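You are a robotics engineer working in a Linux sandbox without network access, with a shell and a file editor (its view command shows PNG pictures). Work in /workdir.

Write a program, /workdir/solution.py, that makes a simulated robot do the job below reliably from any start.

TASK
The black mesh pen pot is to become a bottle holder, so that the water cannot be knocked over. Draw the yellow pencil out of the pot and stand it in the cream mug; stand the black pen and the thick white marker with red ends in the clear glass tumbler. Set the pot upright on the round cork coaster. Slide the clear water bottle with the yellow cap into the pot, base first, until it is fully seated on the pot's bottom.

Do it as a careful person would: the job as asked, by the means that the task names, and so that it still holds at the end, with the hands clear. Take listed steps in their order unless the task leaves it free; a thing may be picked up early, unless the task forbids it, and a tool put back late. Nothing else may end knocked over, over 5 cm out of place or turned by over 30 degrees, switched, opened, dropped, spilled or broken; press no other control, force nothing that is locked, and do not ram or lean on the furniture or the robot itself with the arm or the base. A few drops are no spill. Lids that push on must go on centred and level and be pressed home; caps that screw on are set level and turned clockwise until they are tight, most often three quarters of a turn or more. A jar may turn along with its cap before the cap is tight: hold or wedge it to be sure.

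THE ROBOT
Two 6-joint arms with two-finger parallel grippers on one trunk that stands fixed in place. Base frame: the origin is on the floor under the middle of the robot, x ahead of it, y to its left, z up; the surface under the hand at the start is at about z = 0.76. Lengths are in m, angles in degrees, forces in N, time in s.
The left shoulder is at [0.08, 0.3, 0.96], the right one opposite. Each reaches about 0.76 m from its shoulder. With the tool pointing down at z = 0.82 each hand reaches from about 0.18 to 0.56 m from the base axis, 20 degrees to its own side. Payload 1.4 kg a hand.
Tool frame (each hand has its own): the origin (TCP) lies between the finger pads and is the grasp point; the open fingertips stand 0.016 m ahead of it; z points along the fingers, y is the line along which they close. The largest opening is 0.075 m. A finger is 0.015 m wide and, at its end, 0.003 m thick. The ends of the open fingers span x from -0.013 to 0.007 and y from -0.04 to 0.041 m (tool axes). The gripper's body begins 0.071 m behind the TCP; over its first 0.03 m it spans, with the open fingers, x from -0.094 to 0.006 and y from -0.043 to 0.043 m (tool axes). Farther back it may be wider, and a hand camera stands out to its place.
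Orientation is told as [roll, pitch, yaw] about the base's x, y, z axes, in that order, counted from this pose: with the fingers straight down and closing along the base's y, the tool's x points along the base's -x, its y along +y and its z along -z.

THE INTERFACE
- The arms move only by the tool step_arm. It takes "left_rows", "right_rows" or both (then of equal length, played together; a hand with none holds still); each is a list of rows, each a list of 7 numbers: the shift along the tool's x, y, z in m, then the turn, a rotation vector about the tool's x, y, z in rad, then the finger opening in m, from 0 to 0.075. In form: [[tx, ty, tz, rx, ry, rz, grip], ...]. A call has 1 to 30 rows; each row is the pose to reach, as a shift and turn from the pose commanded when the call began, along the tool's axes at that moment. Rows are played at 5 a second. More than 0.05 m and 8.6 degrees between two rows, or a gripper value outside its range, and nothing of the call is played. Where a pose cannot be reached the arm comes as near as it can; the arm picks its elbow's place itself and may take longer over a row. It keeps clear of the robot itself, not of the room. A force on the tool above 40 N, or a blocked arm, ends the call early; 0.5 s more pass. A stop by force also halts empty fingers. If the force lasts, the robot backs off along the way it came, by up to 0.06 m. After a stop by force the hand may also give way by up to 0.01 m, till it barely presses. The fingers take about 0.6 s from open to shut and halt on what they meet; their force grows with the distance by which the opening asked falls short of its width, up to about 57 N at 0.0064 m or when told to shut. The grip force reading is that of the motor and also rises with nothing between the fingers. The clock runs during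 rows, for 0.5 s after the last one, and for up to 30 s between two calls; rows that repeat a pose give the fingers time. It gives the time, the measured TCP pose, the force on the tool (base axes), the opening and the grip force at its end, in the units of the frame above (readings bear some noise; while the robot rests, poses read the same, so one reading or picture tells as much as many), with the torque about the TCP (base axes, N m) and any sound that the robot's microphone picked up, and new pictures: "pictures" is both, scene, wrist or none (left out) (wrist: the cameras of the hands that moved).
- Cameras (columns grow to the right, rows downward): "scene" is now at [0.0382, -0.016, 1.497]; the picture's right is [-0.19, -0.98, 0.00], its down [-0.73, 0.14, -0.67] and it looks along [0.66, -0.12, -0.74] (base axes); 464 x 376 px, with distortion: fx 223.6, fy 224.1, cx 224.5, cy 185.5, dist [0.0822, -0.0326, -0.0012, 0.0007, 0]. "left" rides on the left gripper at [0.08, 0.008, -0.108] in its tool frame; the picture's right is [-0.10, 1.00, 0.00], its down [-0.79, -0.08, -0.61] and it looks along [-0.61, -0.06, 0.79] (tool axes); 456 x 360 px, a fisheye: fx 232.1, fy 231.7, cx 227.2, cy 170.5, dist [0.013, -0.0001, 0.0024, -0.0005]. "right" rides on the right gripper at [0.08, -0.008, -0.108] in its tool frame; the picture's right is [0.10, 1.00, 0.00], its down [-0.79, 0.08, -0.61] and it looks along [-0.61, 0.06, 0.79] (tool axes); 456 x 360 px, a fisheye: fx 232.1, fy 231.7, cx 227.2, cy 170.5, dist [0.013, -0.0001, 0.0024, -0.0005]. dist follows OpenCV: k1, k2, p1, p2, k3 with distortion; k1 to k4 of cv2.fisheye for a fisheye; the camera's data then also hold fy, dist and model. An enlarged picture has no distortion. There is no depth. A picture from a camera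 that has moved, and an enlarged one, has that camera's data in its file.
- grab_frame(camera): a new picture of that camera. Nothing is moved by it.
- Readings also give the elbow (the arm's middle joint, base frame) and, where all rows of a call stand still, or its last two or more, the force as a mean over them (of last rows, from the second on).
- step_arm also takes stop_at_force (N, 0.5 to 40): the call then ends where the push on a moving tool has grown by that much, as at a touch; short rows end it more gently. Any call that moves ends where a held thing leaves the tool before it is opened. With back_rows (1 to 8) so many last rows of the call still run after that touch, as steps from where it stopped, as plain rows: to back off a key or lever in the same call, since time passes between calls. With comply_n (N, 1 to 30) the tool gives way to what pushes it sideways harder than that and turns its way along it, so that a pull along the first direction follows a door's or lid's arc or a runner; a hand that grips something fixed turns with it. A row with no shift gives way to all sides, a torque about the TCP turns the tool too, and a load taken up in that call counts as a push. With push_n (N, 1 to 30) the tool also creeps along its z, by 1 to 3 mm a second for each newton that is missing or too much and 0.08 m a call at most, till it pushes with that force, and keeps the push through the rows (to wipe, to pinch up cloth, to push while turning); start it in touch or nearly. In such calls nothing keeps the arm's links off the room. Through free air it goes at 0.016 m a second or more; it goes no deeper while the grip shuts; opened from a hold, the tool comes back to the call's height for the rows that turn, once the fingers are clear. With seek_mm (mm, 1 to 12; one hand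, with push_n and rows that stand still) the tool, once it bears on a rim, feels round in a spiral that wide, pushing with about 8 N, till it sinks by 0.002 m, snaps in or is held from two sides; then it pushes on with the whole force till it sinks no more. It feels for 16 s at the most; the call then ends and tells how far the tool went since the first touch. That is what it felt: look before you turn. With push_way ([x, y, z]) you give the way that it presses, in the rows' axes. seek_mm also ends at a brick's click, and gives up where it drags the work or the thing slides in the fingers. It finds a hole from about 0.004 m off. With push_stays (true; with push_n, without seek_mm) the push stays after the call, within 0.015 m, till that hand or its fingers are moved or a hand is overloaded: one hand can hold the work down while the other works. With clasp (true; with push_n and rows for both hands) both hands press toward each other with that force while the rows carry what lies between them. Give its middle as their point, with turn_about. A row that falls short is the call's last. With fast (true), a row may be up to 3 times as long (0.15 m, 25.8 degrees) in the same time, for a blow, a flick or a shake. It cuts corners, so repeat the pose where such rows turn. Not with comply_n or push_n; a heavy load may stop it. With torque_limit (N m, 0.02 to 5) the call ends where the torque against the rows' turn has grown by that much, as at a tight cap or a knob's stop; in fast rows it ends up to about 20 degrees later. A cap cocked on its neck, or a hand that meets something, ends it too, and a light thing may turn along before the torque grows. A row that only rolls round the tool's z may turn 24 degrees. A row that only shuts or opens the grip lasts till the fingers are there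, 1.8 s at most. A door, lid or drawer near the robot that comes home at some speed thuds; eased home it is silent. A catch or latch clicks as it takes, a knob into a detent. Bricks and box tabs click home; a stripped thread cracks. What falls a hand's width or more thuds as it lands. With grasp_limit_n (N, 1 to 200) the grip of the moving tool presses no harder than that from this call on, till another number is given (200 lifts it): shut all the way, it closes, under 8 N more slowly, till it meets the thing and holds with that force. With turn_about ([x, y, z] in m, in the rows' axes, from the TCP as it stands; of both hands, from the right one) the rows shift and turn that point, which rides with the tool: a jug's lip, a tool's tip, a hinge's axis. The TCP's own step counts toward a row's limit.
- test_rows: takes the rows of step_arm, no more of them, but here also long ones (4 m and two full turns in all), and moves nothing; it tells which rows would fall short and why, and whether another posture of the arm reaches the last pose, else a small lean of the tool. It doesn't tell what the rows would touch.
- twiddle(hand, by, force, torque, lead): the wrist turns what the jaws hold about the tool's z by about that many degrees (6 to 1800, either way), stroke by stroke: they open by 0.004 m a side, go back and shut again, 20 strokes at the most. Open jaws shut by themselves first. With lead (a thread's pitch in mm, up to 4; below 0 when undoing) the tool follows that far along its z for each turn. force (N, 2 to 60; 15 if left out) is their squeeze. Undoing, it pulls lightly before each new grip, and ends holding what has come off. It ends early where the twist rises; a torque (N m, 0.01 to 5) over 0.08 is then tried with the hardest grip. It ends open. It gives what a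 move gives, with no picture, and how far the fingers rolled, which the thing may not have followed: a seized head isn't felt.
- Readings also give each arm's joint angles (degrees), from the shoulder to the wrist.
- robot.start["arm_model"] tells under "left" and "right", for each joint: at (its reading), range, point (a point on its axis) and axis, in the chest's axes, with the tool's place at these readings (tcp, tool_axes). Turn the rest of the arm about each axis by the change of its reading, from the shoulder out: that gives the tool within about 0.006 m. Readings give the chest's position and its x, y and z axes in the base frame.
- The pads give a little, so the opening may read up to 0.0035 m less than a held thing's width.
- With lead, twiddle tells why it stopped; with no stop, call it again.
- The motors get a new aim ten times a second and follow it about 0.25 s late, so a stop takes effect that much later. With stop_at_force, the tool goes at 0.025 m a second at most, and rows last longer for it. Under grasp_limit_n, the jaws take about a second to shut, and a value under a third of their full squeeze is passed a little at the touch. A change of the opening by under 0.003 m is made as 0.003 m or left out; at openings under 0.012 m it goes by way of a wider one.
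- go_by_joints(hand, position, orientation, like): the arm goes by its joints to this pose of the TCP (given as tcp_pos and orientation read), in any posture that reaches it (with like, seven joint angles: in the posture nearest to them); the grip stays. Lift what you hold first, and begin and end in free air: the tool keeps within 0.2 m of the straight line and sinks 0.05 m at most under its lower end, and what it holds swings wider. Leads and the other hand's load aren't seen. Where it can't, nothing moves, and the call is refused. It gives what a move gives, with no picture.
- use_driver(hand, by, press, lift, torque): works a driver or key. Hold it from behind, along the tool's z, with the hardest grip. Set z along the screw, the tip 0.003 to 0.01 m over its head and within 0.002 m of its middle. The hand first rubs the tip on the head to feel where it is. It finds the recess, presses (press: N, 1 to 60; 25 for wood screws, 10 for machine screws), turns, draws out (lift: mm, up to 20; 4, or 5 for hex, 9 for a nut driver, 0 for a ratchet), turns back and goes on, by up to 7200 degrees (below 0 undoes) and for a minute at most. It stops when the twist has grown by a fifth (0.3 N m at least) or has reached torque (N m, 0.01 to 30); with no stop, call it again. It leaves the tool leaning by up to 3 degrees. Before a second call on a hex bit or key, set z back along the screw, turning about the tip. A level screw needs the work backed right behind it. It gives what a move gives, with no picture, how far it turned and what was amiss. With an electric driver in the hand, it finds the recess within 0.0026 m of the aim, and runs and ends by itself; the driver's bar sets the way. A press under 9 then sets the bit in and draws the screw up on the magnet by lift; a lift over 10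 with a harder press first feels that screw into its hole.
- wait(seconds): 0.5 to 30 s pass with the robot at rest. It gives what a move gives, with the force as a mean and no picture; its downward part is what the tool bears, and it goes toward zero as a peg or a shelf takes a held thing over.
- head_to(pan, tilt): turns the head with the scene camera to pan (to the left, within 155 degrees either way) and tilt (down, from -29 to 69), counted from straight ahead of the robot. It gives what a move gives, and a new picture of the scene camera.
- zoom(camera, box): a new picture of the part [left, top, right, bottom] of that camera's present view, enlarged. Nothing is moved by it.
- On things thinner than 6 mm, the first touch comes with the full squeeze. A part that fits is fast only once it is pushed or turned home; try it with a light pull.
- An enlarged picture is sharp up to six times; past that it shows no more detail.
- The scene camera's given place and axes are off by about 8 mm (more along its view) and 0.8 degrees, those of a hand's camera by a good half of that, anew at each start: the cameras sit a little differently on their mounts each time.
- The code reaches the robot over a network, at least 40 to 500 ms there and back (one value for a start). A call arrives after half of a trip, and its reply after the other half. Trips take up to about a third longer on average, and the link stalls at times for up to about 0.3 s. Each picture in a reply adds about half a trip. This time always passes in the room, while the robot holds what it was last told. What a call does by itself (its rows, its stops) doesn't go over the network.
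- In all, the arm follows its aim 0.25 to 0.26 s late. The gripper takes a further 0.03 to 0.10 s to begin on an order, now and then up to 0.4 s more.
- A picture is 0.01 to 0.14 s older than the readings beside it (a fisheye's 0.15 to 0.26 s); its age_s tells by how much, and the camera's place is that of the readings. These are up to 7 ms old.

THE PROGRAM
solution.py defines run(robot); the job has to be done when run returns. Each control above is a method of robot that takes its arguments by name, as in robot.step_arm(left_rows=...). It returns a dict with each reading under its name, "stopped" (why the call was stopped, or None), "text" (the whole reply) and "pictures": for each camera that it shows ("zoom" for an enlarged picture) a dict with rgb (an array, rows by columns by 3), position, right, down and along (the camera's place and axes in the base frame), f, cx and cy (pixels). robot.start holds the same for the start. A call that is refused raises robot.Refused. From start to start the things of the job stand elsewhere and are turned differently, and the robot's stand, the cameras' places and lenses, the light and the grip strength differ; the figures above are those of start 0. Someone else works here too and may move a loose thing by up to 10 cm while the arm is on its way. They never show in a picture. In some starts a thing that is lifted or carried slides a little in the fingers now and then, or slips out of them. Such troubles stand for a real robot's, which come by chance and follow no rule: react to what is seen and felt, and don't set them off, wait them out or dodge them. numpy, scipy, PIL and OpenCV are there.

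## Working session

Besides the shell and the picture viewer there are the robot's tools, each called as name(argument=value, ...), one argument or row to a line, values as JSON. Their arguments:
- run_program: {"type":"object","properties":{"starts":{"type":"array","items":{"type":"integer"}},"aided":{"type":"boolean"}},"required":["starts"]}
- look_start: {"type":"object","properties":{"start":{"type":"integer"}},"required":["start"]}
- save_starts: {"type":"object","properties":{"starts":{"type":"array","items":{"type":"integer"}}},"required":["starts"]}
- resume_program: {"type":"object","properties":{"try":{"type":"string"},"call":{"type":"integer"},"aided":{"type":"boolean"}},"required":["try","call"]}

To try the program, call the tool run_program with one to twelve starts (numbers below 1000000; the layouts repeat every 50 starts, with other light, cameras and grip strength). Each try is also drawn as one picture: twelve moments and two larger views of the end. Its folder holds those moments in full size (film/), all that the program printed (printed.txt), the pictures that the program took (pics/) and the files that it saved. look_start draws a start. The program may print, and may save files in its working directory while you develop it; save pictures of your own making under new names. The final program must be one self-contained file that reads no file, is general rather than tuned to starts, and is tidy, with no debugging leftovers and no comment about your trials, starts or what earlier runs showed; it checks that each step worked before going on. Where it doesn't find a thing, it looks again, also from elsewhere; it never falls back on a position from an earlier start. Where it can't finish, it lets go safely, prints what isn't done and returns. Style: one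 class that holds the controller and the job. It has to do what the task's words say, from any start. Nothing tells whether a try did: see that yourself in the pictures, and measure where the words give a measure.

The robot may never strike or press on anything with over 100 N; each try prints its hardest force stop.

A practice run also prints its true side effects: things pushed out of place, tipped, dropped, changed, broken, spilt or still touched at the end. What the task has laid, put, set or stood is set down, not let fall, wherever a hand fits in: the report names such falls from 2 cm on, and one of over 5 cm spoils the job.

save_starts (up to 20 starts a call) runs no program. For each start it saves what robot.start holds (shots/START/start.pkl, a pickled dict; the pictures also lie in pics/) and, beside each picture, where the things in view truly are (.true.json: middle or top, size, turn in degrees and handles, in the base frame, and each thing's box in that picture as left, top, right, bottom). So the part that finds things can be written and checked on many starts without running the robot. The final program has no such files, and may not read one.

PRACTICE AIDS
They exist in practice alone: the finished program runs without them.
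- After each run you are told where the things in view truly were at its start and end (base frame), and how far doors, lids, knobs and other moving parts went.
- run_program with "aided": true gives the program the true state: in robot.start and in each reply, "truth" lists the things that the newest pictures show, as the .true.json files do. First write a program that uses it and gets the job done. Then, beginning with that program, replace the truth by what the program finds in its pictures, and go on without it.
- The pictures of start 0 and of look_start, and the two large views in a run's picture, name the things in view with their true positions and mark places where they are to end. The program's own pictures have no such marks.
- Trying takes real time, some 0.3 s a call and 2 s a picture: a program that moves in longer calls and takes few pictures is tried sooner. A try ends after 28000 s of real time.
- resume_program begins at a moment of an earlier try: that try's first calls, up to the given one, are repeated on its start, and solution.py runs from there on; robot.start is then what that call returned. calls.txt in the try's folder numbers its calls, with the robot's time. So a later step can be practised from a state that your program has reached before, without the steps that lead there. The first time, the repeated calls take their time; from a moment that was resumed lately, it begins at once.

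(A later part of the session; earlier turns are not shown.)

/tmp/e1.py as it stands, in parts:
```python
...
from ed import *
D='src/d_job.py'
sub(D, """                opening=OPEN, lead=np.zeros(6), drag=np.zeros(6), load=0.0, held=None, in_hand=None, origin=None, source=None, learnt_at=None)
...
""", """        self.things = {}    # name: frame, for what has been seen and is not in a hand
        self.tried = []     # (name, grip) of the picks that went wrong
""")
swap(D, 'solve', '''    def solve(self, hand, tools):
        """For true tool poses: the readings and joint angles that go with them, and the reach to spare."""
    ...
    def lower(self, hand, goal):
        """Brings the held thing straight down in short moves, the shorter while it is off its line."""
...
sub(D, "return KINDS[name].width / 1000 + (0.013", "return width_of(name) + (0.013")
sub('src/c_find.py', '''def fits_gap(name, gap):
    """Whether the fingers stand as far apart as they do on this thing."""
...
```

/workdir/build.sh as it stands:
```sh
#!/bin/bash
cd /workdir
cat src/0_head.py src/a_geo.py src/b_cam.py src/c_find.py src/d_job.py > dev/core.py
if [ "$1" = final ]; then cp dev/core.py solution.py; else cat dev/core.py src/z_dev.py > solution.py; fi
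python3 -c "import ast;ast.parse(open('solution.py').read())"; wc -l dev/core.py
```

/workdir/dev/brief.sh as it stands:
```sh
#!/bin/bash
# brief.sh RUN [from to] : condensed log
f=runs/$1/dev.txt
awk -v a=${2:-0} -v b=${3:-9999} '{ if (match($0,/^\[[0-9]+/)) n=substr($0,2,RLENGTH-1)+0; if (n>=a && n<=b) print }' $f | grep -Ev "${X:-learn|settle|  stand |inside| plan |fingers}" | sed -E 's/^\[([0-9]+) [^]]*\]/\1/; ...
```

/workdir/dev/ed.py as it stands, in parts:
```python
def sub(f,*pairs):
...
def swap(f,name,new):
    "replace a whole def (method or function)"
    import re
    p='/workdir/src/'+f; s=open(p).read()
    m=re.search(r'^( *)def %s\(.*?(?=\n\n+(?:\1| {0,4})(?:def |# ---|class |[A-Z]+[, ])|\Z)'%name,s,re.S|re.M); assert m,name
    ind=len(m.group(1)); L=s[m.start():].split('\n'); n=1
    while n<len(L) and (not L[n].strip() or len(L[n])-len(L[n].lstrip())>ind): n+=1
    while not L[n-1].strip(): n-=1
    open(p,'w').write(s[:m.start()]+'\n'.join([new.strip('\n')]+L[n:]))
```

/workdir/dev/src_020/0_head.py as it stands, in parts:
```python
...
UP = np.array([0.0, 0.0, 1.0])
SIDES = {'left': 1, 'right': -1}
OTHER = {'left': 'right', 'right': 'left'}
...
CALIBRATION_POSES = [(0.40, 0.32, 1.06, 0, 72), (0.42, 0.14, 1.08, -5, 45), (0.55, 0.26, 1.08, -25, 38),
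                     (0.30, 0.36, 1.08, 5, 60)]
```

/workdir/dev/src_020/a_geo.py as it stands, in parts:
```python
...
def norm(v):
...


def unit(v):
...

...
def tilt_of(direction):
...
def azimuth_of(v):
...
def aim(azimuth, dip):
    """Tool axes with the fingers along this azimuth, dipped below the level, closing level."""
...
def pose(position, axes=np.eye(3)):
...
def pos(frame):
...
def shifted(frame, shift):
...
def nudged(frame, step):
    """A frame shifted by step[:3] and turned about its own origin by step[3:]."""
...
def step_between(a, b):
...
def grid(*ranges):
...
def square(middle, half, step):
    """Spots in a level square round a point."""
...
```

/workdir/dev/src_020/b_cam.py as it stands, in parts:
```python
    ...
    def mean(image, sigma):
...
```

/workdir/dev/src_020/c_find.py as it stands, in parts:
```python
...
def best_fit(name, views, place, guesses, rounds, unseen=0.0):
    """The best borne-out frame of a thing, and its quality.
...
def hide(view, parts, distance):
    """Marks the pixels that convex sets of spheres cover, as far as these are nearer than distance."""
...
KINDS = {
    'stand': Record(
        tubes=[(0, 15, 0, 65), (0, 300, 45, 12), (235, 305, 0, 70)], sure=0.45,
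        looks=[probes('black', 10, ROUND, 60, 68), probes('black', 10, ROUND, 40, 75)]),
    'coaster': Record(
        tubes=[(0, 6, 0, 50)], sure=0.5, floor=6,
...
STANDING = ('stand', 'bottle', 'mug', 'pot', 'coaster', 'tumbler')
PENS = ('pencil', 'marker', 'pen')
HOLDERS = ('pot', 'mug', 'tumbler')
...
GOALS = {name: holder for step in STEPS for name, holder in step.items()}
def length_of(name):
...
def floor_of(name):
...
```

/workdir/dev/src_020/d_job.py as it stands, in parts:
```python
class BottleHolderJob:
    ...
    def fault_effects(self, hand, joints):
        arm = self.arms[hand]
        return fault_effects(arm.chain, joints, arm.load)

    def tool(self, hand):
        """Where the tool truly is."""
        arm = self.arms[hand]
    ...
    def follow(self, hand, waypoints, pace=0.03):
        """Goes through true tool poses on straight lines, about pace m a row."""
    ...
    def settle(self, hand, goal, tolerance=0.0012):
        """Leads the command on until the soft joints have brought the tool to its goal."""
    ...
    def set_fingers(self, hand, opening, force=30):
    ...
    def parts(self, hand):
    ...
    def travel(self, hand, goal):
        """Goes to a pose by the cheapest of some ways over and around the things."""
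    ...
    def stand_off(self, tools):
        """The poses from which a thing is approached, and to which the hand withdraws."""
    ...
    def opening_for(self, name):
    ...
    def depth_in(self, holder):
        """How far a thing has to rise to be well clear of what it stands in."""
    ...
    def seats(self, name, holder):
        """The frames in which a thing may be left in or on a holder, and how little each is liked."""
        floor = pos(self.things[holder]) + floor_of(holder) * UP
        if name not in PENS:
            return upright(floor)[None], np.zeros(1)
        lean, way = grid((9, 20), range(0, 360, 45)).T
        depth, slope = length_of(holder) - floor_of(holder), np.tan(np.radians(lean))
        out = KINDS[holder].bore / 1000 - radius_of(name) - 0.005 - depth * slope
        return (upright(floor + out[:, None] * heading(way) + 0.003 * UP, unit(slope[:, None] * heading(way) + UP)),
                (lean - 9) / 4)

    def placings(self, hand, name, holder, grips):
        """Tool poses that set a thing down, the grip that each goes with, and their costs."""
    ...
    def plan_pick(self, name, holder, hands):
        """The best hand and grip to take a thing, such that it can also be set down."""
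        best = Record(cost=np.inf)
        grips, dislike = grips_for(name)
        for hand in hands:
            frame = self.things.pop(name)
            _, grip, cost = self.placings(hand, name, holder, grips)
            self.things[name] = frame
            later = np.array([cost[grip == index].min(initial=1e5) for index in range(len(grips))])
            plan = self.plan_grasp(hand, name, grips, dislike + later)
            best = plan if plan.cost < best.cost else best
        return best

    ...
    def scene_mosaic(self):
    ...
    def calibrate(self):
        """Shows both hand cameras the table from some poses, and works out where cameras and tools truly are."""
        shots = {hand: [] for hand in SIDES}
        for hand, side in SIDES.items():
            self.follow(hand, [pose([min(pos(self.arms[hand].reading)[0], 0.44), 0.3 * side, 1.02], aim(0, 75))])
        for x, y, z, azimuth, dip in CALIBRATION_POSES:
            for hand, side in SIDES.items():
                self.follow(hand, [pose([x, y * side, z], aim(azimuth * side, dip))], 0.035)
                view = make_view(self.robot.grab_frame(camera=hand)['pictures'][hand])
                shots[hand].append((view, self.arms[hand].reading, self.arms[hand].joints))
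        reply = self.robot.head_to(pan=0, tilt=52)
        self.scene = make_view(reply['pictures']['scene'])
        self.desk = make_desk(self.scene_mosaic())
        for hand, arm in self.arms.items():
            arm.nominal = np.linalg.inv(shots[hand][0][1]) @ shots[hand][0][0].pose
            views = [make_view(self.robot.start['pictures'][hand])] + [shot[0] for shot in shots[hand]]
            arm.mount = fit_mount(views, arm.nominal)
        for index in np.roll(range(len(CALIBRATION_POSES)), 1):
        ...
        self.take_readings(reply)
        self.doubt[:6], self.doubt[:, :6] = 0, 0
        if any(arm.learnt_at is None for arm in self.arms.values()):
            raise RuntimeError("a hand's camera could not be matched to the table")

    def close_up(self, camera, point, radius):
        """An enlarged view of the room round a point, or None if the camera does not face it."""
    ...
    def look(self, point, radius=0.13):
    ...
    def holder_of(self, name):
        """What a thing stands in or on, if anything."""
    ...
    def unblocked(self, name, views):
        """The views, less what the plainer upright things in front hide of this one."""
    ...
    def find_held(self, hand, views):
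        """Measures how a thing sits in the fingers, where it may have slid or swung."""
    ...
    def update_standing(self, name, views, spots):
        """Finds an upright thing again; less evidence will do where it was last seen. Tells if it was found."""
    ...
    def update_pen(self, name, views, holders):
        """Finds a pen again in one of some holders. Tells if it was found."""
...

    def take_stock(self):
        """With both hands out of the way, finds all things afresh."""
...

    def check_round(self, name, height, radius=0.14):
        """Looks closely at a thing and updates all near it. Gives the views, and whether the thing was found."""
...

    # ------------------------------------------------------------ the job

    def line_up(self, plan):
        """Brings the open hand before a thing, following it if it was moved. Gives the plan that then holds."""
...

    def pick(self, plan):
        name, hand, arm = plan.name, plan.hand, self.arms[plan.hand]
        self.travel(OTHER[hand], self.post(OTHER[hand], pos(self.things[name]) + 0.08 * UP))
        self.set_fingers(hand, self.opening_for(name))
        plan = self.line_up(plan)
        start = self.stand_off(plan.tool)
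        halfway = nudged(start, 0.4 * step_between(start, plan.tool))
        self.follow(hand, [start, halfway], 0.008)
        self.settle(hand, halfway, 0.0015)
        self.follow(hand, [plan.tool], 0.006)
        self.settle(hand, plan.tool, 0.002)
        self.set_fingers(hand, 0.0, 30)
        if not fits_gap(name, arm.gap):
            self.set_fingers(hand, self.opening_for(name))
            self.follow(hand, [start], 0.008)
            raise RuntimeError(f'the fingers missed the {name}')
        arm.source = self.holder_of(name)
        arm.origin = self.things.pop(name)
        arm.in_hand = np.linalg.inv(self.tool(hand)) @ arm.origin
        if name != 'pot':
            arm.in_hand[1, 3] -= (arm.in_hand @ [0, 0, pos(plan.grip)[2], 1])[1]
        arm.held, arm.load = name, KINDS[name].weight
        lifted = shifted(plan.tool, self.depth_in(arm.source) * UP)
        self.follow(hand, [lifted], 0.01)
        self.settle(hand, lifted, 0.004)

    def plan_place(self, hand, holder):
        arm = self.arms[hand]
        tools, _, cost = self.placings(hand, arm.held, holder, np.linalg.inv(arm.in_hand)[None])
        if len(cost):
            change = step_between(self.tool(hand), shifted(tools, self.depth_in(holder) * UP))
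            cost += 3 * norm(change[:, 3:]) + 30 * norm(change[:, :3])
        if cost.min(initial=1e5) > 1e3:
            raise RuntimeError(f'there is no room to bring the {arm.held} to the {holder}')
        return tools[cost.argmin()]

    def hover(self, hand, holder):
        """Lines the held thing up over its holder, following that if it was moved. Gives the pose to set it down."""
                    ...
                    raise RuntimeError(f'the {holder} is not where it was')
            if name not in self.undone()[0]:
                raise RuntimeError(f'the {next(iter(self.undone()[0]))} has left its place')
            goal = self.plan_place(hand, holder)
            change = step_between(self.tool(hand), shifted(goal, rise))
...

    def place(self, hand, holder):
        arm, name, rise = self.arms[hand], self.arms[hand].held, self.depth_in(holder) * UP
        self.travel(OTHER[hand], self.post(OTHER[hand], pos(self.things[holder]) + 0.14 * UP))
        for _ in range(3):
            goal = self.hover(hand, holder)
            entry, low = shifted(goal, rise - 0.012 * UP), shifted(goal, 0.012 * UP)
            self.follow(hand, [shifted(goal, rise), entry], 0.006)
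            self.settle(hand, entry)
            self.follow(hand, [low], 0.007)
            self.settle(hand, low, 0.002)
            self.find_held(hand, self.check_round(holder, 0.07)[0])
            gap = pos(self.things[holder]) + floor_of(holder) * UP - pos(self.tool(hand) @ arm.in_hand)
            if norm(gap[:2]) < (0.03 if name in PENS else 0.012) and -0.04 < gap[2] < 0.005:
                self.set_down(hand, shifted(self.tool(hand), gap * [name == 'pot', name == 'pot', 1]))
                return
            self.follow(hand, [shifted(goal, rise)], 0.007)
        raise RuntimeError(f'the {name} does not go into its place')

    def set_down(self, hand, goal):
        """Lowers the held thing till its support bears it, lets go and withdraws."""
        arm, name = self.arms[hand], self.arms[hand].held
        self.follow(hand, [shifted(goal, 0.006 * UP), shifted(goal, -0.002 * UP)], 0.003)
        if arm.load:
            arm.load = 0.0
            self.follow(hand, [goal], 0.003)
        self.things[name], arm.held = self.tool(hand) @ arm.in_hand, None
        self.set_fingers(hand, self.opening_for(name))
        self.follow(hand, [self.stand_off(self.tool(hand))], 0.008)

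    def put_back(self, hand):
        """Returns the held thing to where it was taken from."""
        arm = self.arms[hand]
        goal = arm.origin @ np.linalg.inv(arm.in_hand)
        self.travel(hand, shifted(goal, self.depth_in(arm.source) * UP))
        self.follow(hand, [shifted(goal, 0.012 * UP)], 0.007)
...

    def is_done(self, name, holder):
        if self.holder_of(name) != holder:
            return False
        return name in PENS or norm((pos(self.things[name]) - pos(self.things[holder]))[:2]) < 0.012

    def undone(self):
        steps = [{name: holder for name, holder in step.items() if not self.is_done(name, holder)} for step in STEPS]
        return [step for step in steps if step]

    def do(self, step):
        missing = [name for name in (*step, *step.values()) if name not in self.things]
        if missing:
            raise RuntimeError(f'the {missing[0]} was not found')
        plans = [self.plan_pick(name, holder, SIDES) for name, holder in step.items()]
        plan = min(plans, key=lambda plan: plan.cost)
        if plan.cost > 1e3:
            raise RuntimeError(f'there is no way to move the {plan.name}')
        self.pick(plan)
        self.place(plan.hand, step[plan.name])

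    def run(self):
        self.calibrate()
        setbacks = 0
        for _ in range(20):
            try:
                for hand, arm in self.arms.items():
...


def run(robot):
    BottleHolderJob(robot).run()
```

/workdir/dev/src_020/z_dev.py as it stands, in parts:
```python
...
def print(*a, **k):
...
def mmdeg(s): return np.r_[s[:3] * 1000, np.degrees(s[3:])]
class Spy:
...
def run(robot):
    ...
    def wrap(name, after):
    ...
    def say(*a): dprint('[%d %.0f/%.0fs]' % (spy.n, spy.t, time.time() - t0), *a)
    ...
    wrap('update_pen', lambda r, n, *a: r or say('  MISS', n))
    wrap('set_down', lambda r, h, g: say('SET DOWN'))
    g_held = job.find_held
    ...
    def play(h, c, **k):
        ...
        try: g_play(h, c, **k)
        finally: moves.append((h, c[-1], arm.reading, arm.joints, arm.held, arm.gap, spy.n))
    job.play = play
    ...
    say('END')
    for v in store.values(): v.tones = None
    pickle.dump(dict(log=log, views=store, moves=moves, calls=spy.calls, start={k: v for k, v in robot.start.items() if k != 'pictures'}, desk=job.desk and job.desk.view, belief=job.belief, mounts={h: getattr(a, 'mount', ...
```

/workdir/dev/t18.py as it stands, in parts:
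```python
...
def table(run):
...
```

```bash
cd /workdir; X='learn|inside' dev/brief.sh 020_start18 | tail -42 | head -24; echo; X='learn|inside|  stand (stand|mug|tumb)|fingers|settle' dev/brief.sh 020_start10 | awk '/PICK bottle/{p=1} p' | head -40
```

```text
291 settle [-0.5 -0.4 1.5 0.1 0.3 0. ] lead [ 0.6 -0.1 -24.9 -1.6 4.1 -0.1]
295 settle [ 0.2 -0.1 1.8 0.2 -0.3 0. ] lead [ -6.6 -2.6 -13.9 -1.3 3.1 -0.1]
299 stand pot [706.9 -37.8 6. ] tilt 0 q 1.57 2 8649
299 stand coaster [710.9 -35.1 0. ] tilt 0 q 1.17 2 8649
299 held bottle q 1.45 change [-3.3 -1.3 0.2 0. -0. -0.3] [711.1 -38.1 26. ] tilt 1
299 centre [710.1 -37.8 134. ] true [701. -33. 137.] z [0.79, 1.005]
302 fingers right 0.053 gap 0.0529
303 SET DOWN
311 stand stand [859.2 81.9 0. ] tilt 0 q 1.96 1 107520
311 stand bottle [704. -39.7 9. ] tilt 0 q 1.68 1 107520
311 stand mug [651.2 284.2 0. ] tilt 0 q 1.57 1 107520
311 stand pot [688.3 -38.7 6. ] tilt 0 q 1.68 1 107520
311 stand pot [701.9 -38. 6. ] tilt 0 q 1.52 1 49
311 stand coaster [820. 288.3 0. ] tilt 0 q 0.77 1 107520
311 stand coaster [709.8 -36.2 0. ] tilt 0 q 0.46 1 49
311 MISS coaster
311 stand tumbler [650.8 121.2 0. ] tilt 0 q 4.81 1 107520
311 stand bottle [703.9 -39.6 9. ] tilt 0 q 1.68 1 169
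315 STOCK [{'pot': 'coaster'}, {'bottle': 'pot'}]
PRINT Setback: the coaster was not found.
323 stand stand [859.3 81.8 0. ] tilt 0 q 1.94 1 107520
323 stand bottle [704.3 -39.6 9. ] tilt 0 q 1.67 1 107520
323 stand mug [651.2 284.2 0. ] tilt 0 q 1.56 1 107520
323 stand pot [692.9 -38.3 0. ] tilt 0 q 1.75 1 107520

220 PICK bottle right
228 stand bottle [ 623.2 -214.1 0. ] tilt 0 q 1.71 3 8649
228 plan bottle right cost 0.8 [ 623.2 -214.1 957. ] az 8 dip 40
232 LIFTED gap 0.0297
233 plan place ('right', 'pot') [ 454.4 -130.2 966.6] az 8 dip 40
239 stand pot [ 454.4 -130.3 6. ] tilt 0 q 1.40 3 8649
239 stand coaster [ 454.3 -127.6 0. ] tilt 0 q 1.60 3 8649
239 held bottle q 1.62 change [-1. -1.6 -3.4 0.3 0.9 -0.4] [ 455.9 -129.7 131.2] tilt 1
239 centre [ 457. -128.9 239.1] true [ 455. -126. 235.] z [0.888, 1.102]
239 plan place ('right', 'pot') [ 453.7 -130.6 963.6] az 8 dip 39
248 stand pot [ 453.8 -129.7 6. ] tilt 0 q 1.35 3 8649
248 stand coaster [ 454.1 -126.8 0. ] tilt 0 q 1.57 3 8649
248 held bottle q 1.43 change [-2. -2.3 1.8 0.3 -2.2 -0.5] [ 458.6 -129.8 22.5] tilt 2
248 centre [ 454.2 -130.1 130.4] true [ 453. -126. 126.] z [0.779, 0.994]
252 SET DOWN
260 stand bottle [ 460.5 -128.6 9. ] tilt 0 q 1.53 1 107520
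260 stand pot [657.1 221.7 0. ] tilt 0 q 1.00 1 107520
260 stand pot [ 451. -130.6 6. ] tilt 0 q 1.67 1 49
260 stand coaster [ 452.5 -127.9 0. ] tilt 0 q 1.67 1 107520
260 stand pot [ 446.4 -126.9 6. ] tilt 0 q 1.58 1 169
260 stand bottle [ 460.5 -128.6 9. ] tilt 0 q 1.53 1 169
264 STOCK [{'bottle': 'pot'}]
264 plan bottle left cost 1.2 [ 460.5 -128.6 966. ] az -48 dip 30
264 plan bottle right cost 0.8 [ 460.5 -128.6 966. ] az 24 dip 40
264 PICK bottle right
273 stand bottle [ 460.3 -128.4 9. ] tilt 0 q 1.31 3 8649
273 stand pot [ 452.4 -118.1 6. ] tilt 0 q 1.71 3 8649
273 stand pot [ 452.2 -118.1 6. ] tilt 0 q 1.71 3 49
273 stand coaster [ 453.5 -125. 0. ] tilt 0 q 1.37 3 8649
273 plan bottle right cost 0.8 [ 460.3 -128.4 966. ] az 24 dip 40
278 LIFTED gap 0.0291
279 plan place ('right', 'pot') [ 452.3 -118.1 965.7] az 24 dip 40
286 stand pot [ 455.6 -129.8 6. ] tilt 0 q 1.34 3 8649
286 stand pot [ 455.6 -129.4 6. ] tilt 0 q 1.37 3 49
286 stand coaster [ 454.2 -127.3 0. ] tilt 0 q 1.66 3 8649
286 held bottle q 1.59 change [ 1.1 0.7 -4.1 -0.1 1.8 0.2] [ 448.3 -119.5 129. ] tilt 2
286 centre [ 451.5 -118.6 236.9] true [ 449. -116. 234.] z [0.887, 1.1]
286 plan place ('right', 'pot') [ 453.5 -130.3 963.9] az 24 dip 38
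293 stand pot [ 455.6 -130.6 6. ] tilt 0 q 1.37 3 8649
293 stand coaster [ 454. -126.9 0. ] tilt 0 q 1.66 3 8649
```

```bash
cd /workdir; sed -i "s#'src/d_job.py'#'d_job.py'#; s#'src/c_find.py'#'c_find.py'#g" /tmp/e1.py; python3 /tmp/e1.py && cat > /tmp/e2.py <<'EOF'
import sys; sys.path.insert(0,'dev')
from ed import *
D='d_job.py'
sub('0_head.py', """                     (0.30, 0.36, 1.08, 5, 60)]
""", """                     (0.30, 0.36, 1.08, 5, 60)]
# Places from which the left hand watches the things: the usual one, and those to look again from.
POSTS = np.array([(0.32, 0.32, 1.09), (0.46, 0.36, 1.09), (0.38, 0.19, 1.11)])
MOST_SETBACKS = 10
""")
swap(D, 'post', '''    def watch(self, hand, point, post=POSTS[0]):
        """Takes a hand out of the way, with its camera facing a point."""
        place = post * [1, SIDES[hand], 1]
        sight = unit(point - place + [0.09, -0.06 * SIDES[hand], 0])
        azimuth, dip = np.clip(azimuth_of(sight), -38, 38), np.clip(tilt_of(sight) - 76, 26, 60)
        self.travel(hand, pose(place, aim(azimuth, dip)))
''')
sub(D, "self.travel(OTHER[hand], self.post(OTHER[hand], pos(self.things[name]) + 0.08 * UP))", "self.watch(OTHER[hand], pos(self.things[name]) + 0.08 * UP)")
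swap(D, 'take_stock', '''    def find_anywhere(self, name, views):
        if name in PENS:
            return self.update_pen(name, views, [holder for holder in HOLDERS if holder in self.things])
        return self.update_standing(name, views, grid(np.arange(0.28, 0.92, 0.0025), np.arange(-0.5, 0.55, 0.0025)))

    def take_stock(self):
        """With the hands out of the way, finds all things afresh; for those it misses it looks from elsewhere."""
        middle = np.array([0.55, 0.05, 0.82])
        for hand in SIDES:
            self.watch(hand, middle)
        views = [self.scene_mosaic()]
        views[0].pose = self.desk.view.pose
        hide(views[0], self.parts('left') + self.parts('right'), 1.0)
        missing = [name for name in STANDING if not self.find_anywhere(name, views) and name != 'stand'] + [*PENS]
        for index, post in enumerate(POSTS):
            for hand in SIDES:
                if index:
                    self.watch(hand, middle, post)
                views += filter(None, [self.close_up(hand, middle + [0, 0.07, 0.03], 0.24)])
            missing = [name for name in missing if not self.find_anywhere(name, views)]
            if 'coaster' in missing and self.holder_of('pot'):
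                missing.remove('coaster')
            if not missing:
                break
        for name in missing:
            self.things.pop(name, None)
        for name in ('coaster', 'pot', 'bottle'):
            if name in self.things and self.holder_of('pot'):
                self.update_standing(name, views, square(pos(self.things[name]), 0.015, 0.0025))
        for hand in SIDES if index else ():
            self.watch(hand, middle)
''')
sub(D, """    # ------------------------------------------------------------ the job
""", '''    def has_risen(self, holder):
        """Whether a holder has come along with what is being drawn out of it."""
        stood, waist = self.things[holder], np.r_[length_of(holder) / 2 * UP, 1]
        views = self.unblocked(holder, self.look((stood @ waist)[:3]))
        steps = np.random.default_rng(0).standard_normal((8000, 6)) * [0.012, 0.012, 0.025, 0.12, 0.12, 0]
        fit = best_fit(holder, views, lambda some: (nudged(stood, some), 0.5 * np.abs(some[:, 2])),
                       steps * np.repeat([0.2, 1], 4000)[:, None], 8)
        return fit.quality > 0.8 and ((fit.frame - stood) @ waist)[2] > 0.014

    # ------------------------------------------------------------ the job
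''')
swap(D, 'pick', '''    def pick(self, plan):
        name, hand, arm = plan.name, plan.hand, self.arms[plan.hand]
        self.watch(OTHER[hand], pos(self.things[name]) + 0.08 * UP)
        self.set_fingers(hand, self.opening_for(name))
        plan = self.line_up(plan)
        self.tried.append((name, plan.grip))
        start = self.stand_off(plan.tool)
        halfway = nudged(start, 0.4 * step_between(start, plan.tool))
        self.follow(hand, [start, halfway], 0.008)
        self.settle(hand, halfway, 0.0015)
        self.follow(hand, [plan.tool], 0.006)
        self.settle(hand, plan.tool, 0.002)
        self.set_fingers(hand, 0.0)
        if abs(arm.gap - width_of(name)) > 0.004 + 0.07 * width_of(name):
            self.withdraw(hand, name)
            raise RuntimeError(f'the fingers missed the {name}')
        way_out, arm.source = self.way_out(name), self.holder_of(name)
        arm.origin = self.things.pop(name)
        arm.in_hand = np.linalg.inv(self.tool(hand)) @ arm.origin
        if name != 'pot':
            arm.in_hand[1, 3] -= (arm.in_hand @ [0, 0, pos(plan.grips[plan.grip])[2], 1])[1]
        arm.held, arm.load = name, KINDS[name].weight
        if arm.source in HOLDERS:
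            self.follow(hand, [shifted(plan.tool, 0.4 * way_out)], 0.008)
            if self.has_risen(arm.source):
                self.follow(hand, [plan.tool], 0.006)
                self.set_down(hand, plan.tool)
                raise RuntimeError(f'the {arm.source} came along with the {name}')
        self.follow(hand, [shifted(plan.tool, way_out)], 0.01)
        self.settle(hand, shifted(plan.tool, way_out), 0.004)
        self.tried.pop()
''')
sub(D, """            raise RuntimeError(f'there is no room to bring the {arm.held} to the {holder}')""",
"""            raise RuntimeError(f'there is no room to set the {arm.held} down')""")
sub(D, """            if name not in self.undone()[0]:
                raise RuntimeError(f'the {next(iter(self.undone()[0]))} has left its place')
""", """            if name == 'bottle' and not self.holder_of('pot'):
                raise RuntimeError('the pot has left the coaster')
""")
swap(D, 'place', '''    def place(self, hand, holder):
        arm, name = self.arms[hand], self.arms[hand].held
        self.watch(OTHER[hand], pos(self.things[holder]) + 0.14 * UP)
        for _ in range(3):
            goal = self.hover(hand, holder)
            above = shifted(goal, self.depth_in(holder) * UP)
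            self.follow(hand, [above], 0.006)
            self.settle(hand, above, 0.002)
            self.lower(hand, shifted(goal, 0.012 * UP))
            self.find_held(hand, self.check_round(holder, 0.07)[0])
            gap = pos(self.things[holder]) + floor_of(holder) * UP - pos(self.tool(hand) @ arm.in_hand)
            if norm(gap[:2]) < (0.03 if name in PENS else 0.012) and -0.04 < gap[2] < 0.005:
                return self.set_down(hand, shifted(self.tool(hand), gap * [name == 'pot', name == 'pot', 1]))
            self.follow(hand, [above], 0.007)
        raise RuntimeError(f'the {name} does not go into its place')
''')
swap(D, 'set_down', '''    def set_down(self, hand, goal):
        """Lowers the held thing till its support bears it, and lets go."""
        arm, name = self.arms[hand], self.arms[hand].held
        self.lower(hand, shifted(goal, 0.003 * UP))
        for load in np.linspace(arm.load, 0, 5)[1:] if arm.load else [0.0]:
            arm.load = load
            stop = shifted(goal, (min(pos(self.tool(hand))[2] - pos(goal)[2], 0) - 0.0015) * UP)
            self.follow(hand, [stop], 0.003)
            self.lead_on(hand, stop, 0)
        self.things[name], arm.held = self.tool(hand) @ arm.in_hand, None
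        self.withdraw(hand, name)

    def withdraw(self, hand, name):
        self.set_fingers(hand, self.opening_for(name))
        self.follow(hand, [self.stand_off(self.tool(hand))], 0.008)
''')
swap(D, 'put_back', '''    def put_aside(self, hand):
        """Sets the held thing down on a free part of the table."""
        goal = self.plan_place(hand, None)
        self.travel(hand, shifted(goal, self.depth_in(None) * UP))
        self.set_down(hand, goal)

    def free_hands(self):
        """Returns a held pen to a holder, and any other held thing to the table."""
        for hand, arm in self.arms.items():
            holder = arm.source or GOALS.get(arm.held)
            if arm.held in PENS and holder in self.things:
                arm.source = 'table'
                self.place(hand, holder)
            elif arm.held:
                self.put_aside(hand)
            elif arm.opening == 0:
                self.set_fingers(hand, 0.03)
''')
swap(D, 'is_done', '''    def is_done(self, name, holder):
        if self.holder_of(name) != holder or name != 'pot':
            return self.holder_of(name) == holder
        inside = ['pot', 'bottle'] if self.holder_of('bottle') else ['pot']
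        middle = np.mean([pos(self.things[other]) for other in inside], 0)
        return norm((middle - pos(self.things[holder]))[:2]) < (0.017 if 'bottle' in inside else 0.01)
''')
swap(D, 'do', '''    def do(self, step):
        """Moves one thing of a step to its place; a bottle in the pot first makes way."""
        missing = [name for name in (*step, *step.values()) if name not in self.things]
        if missing:
            raise RuntimeError(f'the {missing[0]} was not found')
        if 'pot' in step and self.holder_of('bottle'):
            step = {'bottle': None}
        plan = min((self.plan_pick(name, holder) for name, holder in step.items()), key=lambda plan: plan.cost)
        if plan.cost > 1e3:
            raise RuntimeError(f'there is no way to move the {plan.name}')
        self.pick(plan)
        if step[plan.name]:
            self.place(plan.hand, step[plan.name])
        else:
            self.put_aside(plan.hand)
''')
sub(D, """            frame = self.things.pop(name)
            _, grip, cost = self.placings(hand, name, holder, grips)
            self.things[name] = frame
""", """            arm = self.arms[hand]
            arm.origin = self.things.pop(name)
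            _, grip, cost = self.placings(hand, name, holder, grips)
            self.things[name] = arm.origin
""")
s=open('src/d_job.py').read()
a=s.index('    def run(self):'); b=s.index('def run(robot):')
s=s[:a]+'''    def attempt(self, action):
        """Tells whether an action went through, and says why if not."""
        try:
            action()
        except (RuntimeError, self.robot.Refused) as setback:
            print(f'Setback: {setback}.')
            return False
        return True

    def advance(self):
        """Does the next thing that is to be done, and looks at what came of it."""
        if not self.calibrated:
            self.calibrate()
        if not self.in_order:
            self.free_hands()
            self.take_stock()
        self.in_order = False
        if self.undone():
            self.do(self.undone()[0])
            self.take_stock()
        self.in_order = True

    def run(self):
        for _ in range(MOST_ROUNDS):
            if self.attempt(self.advance) and not self.undone():
                print('The job is done.')
                return
        if self.calibrated:
            if not self.attempt(self.free_hands):
                self.attempt(self.free_hands)
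            self.attempt(self.take_stock)
        for step in self.undone():
            for name, holder in step.items():
                print(f'Not done: the {name} is not in its place at the {holder}.')


'''+s[b:]
s=s.replace("""        self.tried = []     # (name, grip) of the picks that went wrong
""","""        self.tried = []     # (name, grip) of the picks that went wrong
        self.calibrated = self.in_order = False     # in order: the hands are empty and all has just been seen
""").replace("""            raise RuntimeError("a hand's camera could not be matched to the table")
""","""            raise RuntimeError("a hand's camera could not be matched to the table")
        self.calibrated = True
""")
open('src/d_job.py','w').write(s)
sub('0_head.py','MOST_SETBACKS = 10','MOST_ROUNDS = 16')
sub('z_dev.py', "    wrap('set_down',", "    wrap('has_risen', lambda r, h: r and say('RISEN', h))\n    wrap('lower', lambda r, h, g: say('  lower', mmdeg(step_between(g, job.tool(h))), 'lead', mmdeg(job.arms[h].lead)))\n    wrap('set_down',")
sub('z_dev.py', "arm.held, arm.gap, spy.n))", "arm.held, arm.gap, spy.n, job.tool(h), dict(spy.truth)))")
sub('z_dev.py', "belief=job.belief,", "belief=job.belief, doubt=job.doubt,")
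EOF
python3 /tmp/e2.py && ./build.sh && grep -n "self.post(\|put_back" src/*
```

```text
1439 dev/core.py
src/d_job.py:605:        self.travel(OTHER[hand], self.post(OTHER[hand], pos(self.things[holder]) + 0.14 * UP))
```

```bash
cd /workdir; rm -rf src; cp -r dev/src_020 src; python3 - <<'EOF'
s=open('dev/ed.py').read()
s=s.replace("r'^( *)def %s","r'^( {4}|)def %s")
open('dev/ed.py','w').write(s)
EOF
python3 /tmp/e1.py && python3 /tmp/e2.py && ./build.sh && grep -n "self.post(\|put_back\|def place" src/*
```

```text
1431 dev/core.py
src/d_job.py:391:        def place(spots):
src/d_job.py:408:        def place(guesses):
src/d_job.py:421:        def place(steps):
src/d_job.py:597:    def place(self, hand, holder):
```

```bash
cd /workdir; cat > /tmp/e3.py <<'EOF'
import sys; sys.path.insert(0,'dev')
from ed import *
D='d_job.py'
sub(D, "[holder for holder in HOLDERS if holder in self.things])", "[holder for holder in ('pot', GOALS[name]) if holder in self.things])")
sub(D, """        self.doubt[:6], self.doubt[:, :6] = 0, 0
        if any(""", """        if any(""", """        self.calibrated = True
""", """        self.doubt[:6], self.doubt[:, :6] = 0, 0
        self.calibrated = True
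""")
swap(D, 'put_aside', '''    def put_aside(self, hand):
        """Sets the held thing down on a free part of the table."""
        self.travel(hand, shifted(self.plan_place(hand, None), 0.05 * UP))
        self.find_held(hand, self.look(pos(self.tool(hand)) - 0.07 * UP))
        goal = self.plan_place(hand, None)
        self.travel(hand, shifted(goal, self.depth_in(None) * UP))
        self.set_down(hand, goal)
''')
swap(D, 'free_hands', '''    def free_hands(self):
        """Stands a held pen in the next holder that is left to try; puts any other held thing aside."""
        for hand, arm in self.arms.items():
            if arm.held in PENS and arm.refuges:
                self.place(hand, arm.refuges.pop(0))
            elif arm.held:
                self.put_aside(hand)
''')
sub(D, "held=None, in_hand=None, origin=None, source=None)", "held=None, in_hand=None, origin=None, refuges=[])",
"""        way_out, arm.source = self.way_out(name), self.holder_of(name)
""", """        way_out, source = self.way_out(name), self.holder_of(name)
        arm.refuges = [holder for holder in (source, GOALS[name]) if holder in self.things]
""", "if arm.source in HOLDERS:", "if source in HOLDERS:", "self.has_risen(arm.source)", "self.has_risen(source)", "f'the {arm.source} came", "f'the {source} came")
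sub(D, """            if not self.attempt(self.free_hands):
                self.attempt(self.free_hands)
""", """            any(self.attempt(self.free_hands) for _ in range(3))
""")
EOF
python3 /tmp/e3.py && ./build.sh && python3 -m pyflakes dev/core.py 2>&1 | head
```

```text
1429 dev/core.py
python3.13: No module named pyflakes
```

run_program(
  starts=[13,18],
  aided=true,
)

```text
start 13: the program ran to its end; ended at 410 s after 325 calls; force stops 0; side effects: none; picture: runs/021_start13/film.png
truly, at the start (base frame, m): pencil middle [0.628, 0.153, 0.849], turned -125.0 degrees; mug middle [0.476, 0.279, 0.807], turned -29.0 degrees; marker pen middle [0.594, 0.131, 0.831], turned 101.0 degrees; tumbler middle [0.634, 0.251, 0.806], turned 75.0 degrees; pen middle [0.599, 0.153, 0.835], turned -70.0 degrees; pen pot middle [0.61, 0.127, 0.809], turned -5.0 degrees; coaster middle [0.584, 0.003, 0.763], turned 65.0 degrees; water bottle middle [0.57, -0.166, 0.866], turned 40.0 degrees; lid middle [0.57, -0.166, 0.97], turned 40.0 degrees; backtick key middle [0.49, -0.521, 0.792], slid to -0.0 (shut 0.0, open 0.004); control key middle [0.417, -0.539, 0.785], slid to -0.0 (shut 0.0, open 0.004); tab key middle [0.473, -0.53, 0.79], slid to -0.0 (shut 0.0, open 0.004); caps lock key middle [0.455, -0.536, 0.788], slid to -0.0 (shut 0.0, open 0.004); escape key middle [0.514, -0.516, 0.795], slid to -0.0 (shut 0.0, open 0.004); shift key middle [0.437, -0.545, 0.787], slid to -0.0 (shut 0.0, open 0.004); one key middle [0.494, -0.54, 0.792], slid to -0.0 (shut 0.0, open 0.004)
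truly, at the end (base frame, m): pencil middle [0.486, 0.27, 0.852], turned 129.0 degrees; mug middle [0.476, 0.279, 0.807], turned -29.0 degrees; marker pen middle [0.609, 0.253, 0.839], turned -5.0 degrees; tumbler middle [0.634, 0.251, 0.806], turned 75.0 degrees; pen middle [0.64, 0.264, 0.83], turned -76.0 degrees; pen pot middle [0.583, 0.002, 0.815], turned -17.0 degrees; coaster middle [0.584, 0.003, 0.763], turned 65.0 degrees; water bottle middle [0.584, 0.004, 0.876], turned 40.0 degrees; control key middle [0.417, -0.539, 0.785], slid to -0.0 (shut 0.0, open 0.004); caps lock key middle [0.455, -0.536, 0.788], slid to -0.0 (shut 0.0, open 0.004); shift key middle [0.437, -0.545, 0.787], slid to -0.0 (shut 0.0, open 0.004); backtick key middle [0.49, -0.521, 0.792], slid to -0.0 (shut 0.0, open 0.004); meta key middle [0.422, -0.562, 0.785], slid to -0.0 (shut 0.0, open 0.004); escape key middle [0.514, -0.516, 0.795], slid to -0.0 (shut 0.0, open 0.004); one key middle [0.494, -0.54, 0.792], slid to -0.0 (shut 0.0, open 0.004); microphone middle [0.274, -0.703, 1.199], turned to -0.0 degrees (shut -90.0, open 90.0)
truly, parts that move: backtick key slides from 0 (shut) to 4 (open) mm: -0 at the start, -0 to -0 on the way, -0 at the end; control key slides from 0 (shut) to 4 (open) mm: -0 at the start, -0 to -0 on the way, -0 at the end; tab key slides from 0 (shut) to 4 (open) mm: -0 at the start, -0 to -0 on the way, -0 at the end; caps lock key slides from 0 (shut) to 4 (open) mm: -0 at the start, -0 to -0 on the way, -0 at the end; escape key slides from 0 (shut) to 4 (open) mm: -0 at the start, -0 to -0 on the way, -0 at the end; shift key slides from 0 (shut) to 4 (open) mm: -0 at the start, -0 to -0 on the way, -0 at the end; one key slides from 0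 (shut) to 4 (open) mm: -0 at the start, -0 to -0 on the way, -0 at the end; function one key slides from 0 (shut) to 4 (open) mm: -0 at the start, -0 to -0 on the way, -0 at the end
The job is done.

start 18: the program ran to its end; ended at 413 s after 322 calls; force stops 0; side effects: none; picture: runs/021_start18/film.png
truly, at the start (base frame, m): pencil middle [0.479, 0.018, 0.849], turned 72.0 degrees; mug middle [0.658, 0.299, 0.807], turned 37.0 degrees; marker pen middle [0.506, 0.049, 0.831], turned -62.0 degrees; tumbler middle [0.644, 0.126, 0.806], turned 72.0 degrees; pen middle [0.507, 0.026, 0.835], turned 127.0 degrees; pen pot middle [0.489, 0.048, 0.809], turned -169.0 degrees; coaster middle [0.707, -0.031, 0.763], turned 117.0 degrees; water bottle middle [0.504, -0.127, 0.866], turned -28.0 degrees; lid middle [0.504, -0.127, 0.97], turned -28.0 degrees; control key middle [0.467, -0.539, 0.785], slid to -0.0 (shut 0.0, open 0.004); caps lock key middle [0.505, -0.536, 0.788], slid to -0.0 (shut 0.0, open 0.004); tab key middle [0.523, -0.53, 0.79], slid to -0.0 (shut 0.0, open 0.004); shift key middle [0.487, -0.545, 0.787], slid to -0.0 (shut 0.0, open 0.004); backtick key middle [0.54, -0.521, 0.792], slid to -0.0 (shut 0.0, open 0.004); escape key middle [0.564, -0.516, 0.795], slid to -0.0 (shut 0.0, open 0.004); meta key middle [0.472, -0.562, 0.785], slid to -0.0 (shut 0.0, open 0.004)
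truly, at the end (base frame, m): pencil middle [0.621, 0.267, 0.851], turned 41.0 degrees; mug middle [0.658, 0.299, 0.807], turned 37.0 degrees; marker pen middle [0.628, 0.109, 0.84], turned 40.0 degrees; tumbler middle [0.644, 0.126, 0.806], turned 72.0 degrees; pen middle [0.67, 0.139, 0.841], turned -149.0 degrees; pen pot middle [0.704, -0.032, 0.815], turned 178.0 degrees; coaster middle [0.707, -0.031, 0.763], turned 117.0 degrees; water bottle middle [0.704, -0.028, 0.876], turned -27.0 degrees; shift key middle [0.487, -0.545, 0.787], slid to -0.0 (shut 0.0, open 0.004); caps lock key middle [0.505, -0.536, 0.788], slid to -0.0 (shut 0.0, open 0.004); tab key middle [0.523, -0.53, 0.79], slid to -0.0 (shut 0.0, open 0.004); backtick key middle [0.54, -0.521, 0.792], slid to -0.0 (shut 0.0, open 0.004); escape key middle [0.564, -0.516, 0.795], slid to -0.0 (shut 0.0, open 0.004); a key middle [0.51, -0.562, 0.788], slid to -0.0 (shut 0.0, open 0.004); one key middle [0.544, -0.54, 0.792], slid to -0.0 (shut 0.0, open 0.004); q key middle [0.528, -0.553, 0.79], slid to -0.0 (shut 0.0, open 0.004)
truly, parts that move: control key slides from 0 (shut) to 4 (open) mm: -0 at the start, -0 to -0 on the way, -0 at the end; caps lock key slides from 0 (shut) to 4 (open) mm: -0 at the start, -0 to -0 on the way, -0 at the end; tab key slides from 0 (shut) to 4 (open) mm: -0 at the start, -0 to -0 on the way, -0 at the end; shift key slides from 0 (shut) to 4 (open) mm: -0 at the start, -0 to -0 on the way, -0 at the end; backtick key slides from 0 (shut) to 4 (open) mm: -0 at the start, -0 to -0 on the way, -0 at the end; escape key slides from 0 (shut) to 4 (open) mm: -0 at the start, -0 to -0 on the way, -0 at the end; meta key slides from 0 (shut) to 4 (open) mm: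 -0 at the start, -0 to -0 on the way, -0 at the end; function one key slides from 0 (shut) to 4 (open) mm: -0 at the start, -0 to -0 on the way, -0 at the end
The job is done.
```

```bash
cd /workdir; X='learn|  stand |inside| plan (pen|mark|pot|bott)' dev/brief.sh 021_start13 125 330 | cut -c1-150
```

```text
126 held pen q 2.56 change [ 5.9 -0.1 -2.8 0. 2.5 -0.4] [622.1 246.7 113.5] tilt 8
126 centre [617.2 237.5 183.7] true [616. 237. 186.] z [0.875, 1.018]
126 plan place ('left', 'tumbler') [609.2 232.1 897.1] az -33 dip 38
128 settle [-0.2 0.3 -2.7 0.1 0.2 0.1] lead [-0.4 -0.6 5.1 -0.1 -0.8 -0.2]
136 lower [-0.4 0.7 0.1 -0. 0.1 0.1] lead [-0.1 -0.7 -0.7 0. -0.2 -0.2]
141 held pen q 2.37 change [-1.6 -0.4 -2. 0. 1.1 -0.1] [626.1 242.3 32.4] tilt 9
141 centre [619.3 233.6 102.5] true [618. 235. 102.] z [0.791, 0.934]
143 lower [ 0.5 0.1 -0.6 -0.2 -0.1 0. ] lead [-0.5 -0.8 -0.9 0.1 -0.1 -0.2]
145 fingers left 0.024 gap 0.0241
146 SET DOWN
158 STOCK [{'marker': 'tumbler'}, {'pot': 'coaster'}, {'bottle': 'pot'}]
158 PICK marker left
160 fingers left 0.031 gap 0.0311
162 settle [ 2.4 -0.9 1.1 -0.3 -0.4 -0.1] lead [ 1.9 -0.4 0.6 -0.1 -0.4 0.1]
170 settle [-0.1 -0.9 -0.4 -0.1 -0. -0. ] lead [-0.8 -0.5 -0.9 0.1 0.2 -0.1]
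172 settle [-0.9 -0.2 -0.9 -0. 0.3 -0.2] lead [ 0.3 -1.1 -0.1 0.1 -0.2 -0.1]
173 fingers left 0.0 gap 0.016
181 settle [ 0.8 -0.1 -3.5 -0. 0.1 0.1] lead [-0.5 -0.8 3.8 -0. -0.6 -0.1]
181 LIFTED gap 0.016
182 plan place ('left', 'tumbler') [603.4 252.9 896. ] az -36 dip 35
183 settle [ 0.1 -0.6 2.1 -0. -0.1 0.2] lead [-0.3 -0.4 1.9 -0. -0.3 -0.1]
188 held marker q 2.04 change [-0.2 0.5 -1. -0.1 0.6 0. ] [623. 250.6 122.1] tilt 9
188 centre [612.8 250.2 188.8] true [611. 249. 189.] z [0.881, 1.017]
188 plan place ('left', 'tumbler') [606.6 251.8 895. ] az -36 dip 34
189 settle [-1. 0.5 -1.1 0.1 0.3 0.3] lead [-0.3 -0.4 1.9 -0. -0.3 -0.1]
 TRUE move pen [6. 1. 1.] tilt 125 call 195
197 lower [ 0. -0.6 -0.2 0.1 -0.1 0.1] lead [ 0. 0.1 0.3 0.3 -0.1 -0.2]
202 held marker q 1.84 change [ 1.5 -0.6 1.6 0.2 -0.3 -0.2] [628.3 251.1 27.6] tilt 9
202 centre [617.4 251.4 94.2] true [616. 251. 97.] z [0.788, 0.925]
203 lower [-0. 0. -0.3 0. -0. -0. ] lead [ 0. 0.1 0.4 0.3 -0.1 -0.2]
205 fingers left 0.031 gap 0.0309
206 SET DOWN
218 STOCK [{'pot': 'coaster'}, {'bottle': 'pot'}]
218 PICK pot left
220 fingers left 0.03 gap 0.0309
221 settle [-2.3 0.3 -1.2 0.1 0.4 -0.4] lead [ 0.1 -0. 0.1 0.1 -0. -0. ]
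227 settle [-0.9 0.1 0.5 0. 0.2 -0.2] lead [ 0.1 -0. 0.1 0.1 -0. -0. ]
228 settle [-0.9 -0. 0.2 0.1 0.4 -0.3] lead [ 0.1 -0. 0.1 0.1 -0. -0. ]
229 fingers left 0.0 gap 0.0062
230 settle [ 0.5 0.6 -6.3 0.1 0.2 0.2] lead [ 0.1 -0. 0.1 0.1 -0. -0. ]
230 LIFTED gap 0.0062
231 plan place ('left', 'coaster') [571.2 -30.2 855.3] az -32 dip 44
232 settle [-0.5 -0.2 0.4 -0. 0.6 0.1] lead [ 0. -0. 0.1 0. -0. -0. ]
237 held pot q 1.97 change [-2.7 -1.7 3.6 0.6 0.6 -0.4] [588.3 0.6 36.9] tilt 1
237 centre [589.4 0.9 85.9] true [588. 1. 86.] z [0.797, 0.896]
237 plan place ('left', 'coaster') [565.6 -29.1 855.5] az -31 dip 44
240 settle [-0. -0.2 -1.2 -0.2 0.1 0.1] lead [ 0.1 0.9 5.5 0. -0.9 0.1]
242 lower [ 1.4 -1. 8.6 -0.5 -0.5 0. ] lead [-0.7 1.1 0.5 0.6 -0.2 -0.1]
247 held pot q 1.69 change [ 0.1 0.2 -0.3 -0. -0.2 -0.1] [586.4 0.3 26.4] tilt 1
247 centre [585.8 0.8 75.4] true [584. 0. 76.] z [0.786, 0.886]
250 lower [ 1.1 -0.9 6.8 -0.4 -0.6 -0.1] lead [-0.9 0.9 -0.9 0.6 -0.2 -0.1]
255 fingers left 0.03 gap 0.0302
256 SET DOWN
268 STOCK [{'bottle': 'pot'}]
268 PICK bottle right
270 fingers right 0.053 gap 0.0519
271 settle [-1.5 -0. -2.1 -0.1 0.6 0.1] lead [0. 0. 0. 0. 0. 0.]
278 settle [-0.1 0.1 -0.5 0.1 0. -0. ] lead [ 1.3 0.3 1.1 0. -0.4 0.1]
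279 settle [-0.8 -0.1 -0.7 0. 0. -0. ] lead [ 1.3 0.3 1.1 0. -0.4 0.1]
280 fingers right 0.0 gap 0.0294
281 settle [ 3.2 1.3 -2.1 -0. -0.5 0.1] lead [ 1.3 0.3 1.1 0. -0.4 0.1]
281 LIFTED gap 0.0294
282 plan place ('right', 'pot') [583.8 2.8 964.6] az 16 dip 20
284 settle [ 0.2 -0.2 3.3 0.2 -0.3 -0. ] lead [-0.6 0.4 -1.8 -0.1 0.4 -0.1]
288 held bottle q 1.21 change [-3.6 0.9 -3.8 -0. 1. 0.2] [584.6 4.6 139.4] tilt 0
288 centre [585. 4. 247.4] true [582. 2. 243.] z [0.896, 1.11]
288 plan place ('right', 'pot') [582.3 3.1 959.9] az 16 dip 19
291 settle [ 0.7 0.4 -2.5 0.2 -0.1 -0.1] lead [-1.5 0.2 1.1 0. -0.2 0.1]
301 lower [ 0.1 -0.7 -1.5 0.1 -0.2 -0.1] lead [-0.3 -0.3 -6.7 -0.3 0.5 -0.1]
306 held bottle q 1.49 change [ 0.6 0.3 -2.5 -0. -0.4 0.1] [582.4 5.5 20.1] tilt 1
306 centre [581.3 5. 128.1] true [580. 4. 123.] z [0.776, 0.99]
307 lower [-0.3 0.4 2. 0.2 -0.3 0.1] lead [-0.1 -0.6 -7.5 -0.4 0.7 -0.1]
312 fingers right 0.053 gap 0.0535
313 SET DOWN
325 STOCK []
PRINT The job is done.
325 END
```

```bash
cd /workdir; grep END runs/021_*/dev.txt; cat > /tmp/e4.py <<'EOF'
import sys; sys.path.insert(0,'dev')
from ed import *
D='d_job.py'
sub(D, "grid((9, 20), range(0, 360, 45))", "grid((5, 12, 20), range(0, 360, 45))", "(lean - 9) / 4)", "(lean - 5) / 3)",
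"""        cost = (np.maximum(room - least, 0) / 0.004) ** 2 + 40 * firm * np.exp(-np.maximum(least, 0) / 0.003)
""", """        cost = (np.maximum(room - least, 0) / 0.004) ** 2
        cost += np.where(firm, 40, 15) * np.exp(-np.maximum(least, 0) / 0.003)
""")
EOF
python3 /tmp/e4.py && ./build.sh
```

```text
runs/021_start13/dev.txt:[325 405/1035s] END
runs/021_start18/dev.txt:[322 408/1027s] END
1430 dev/core.py
```

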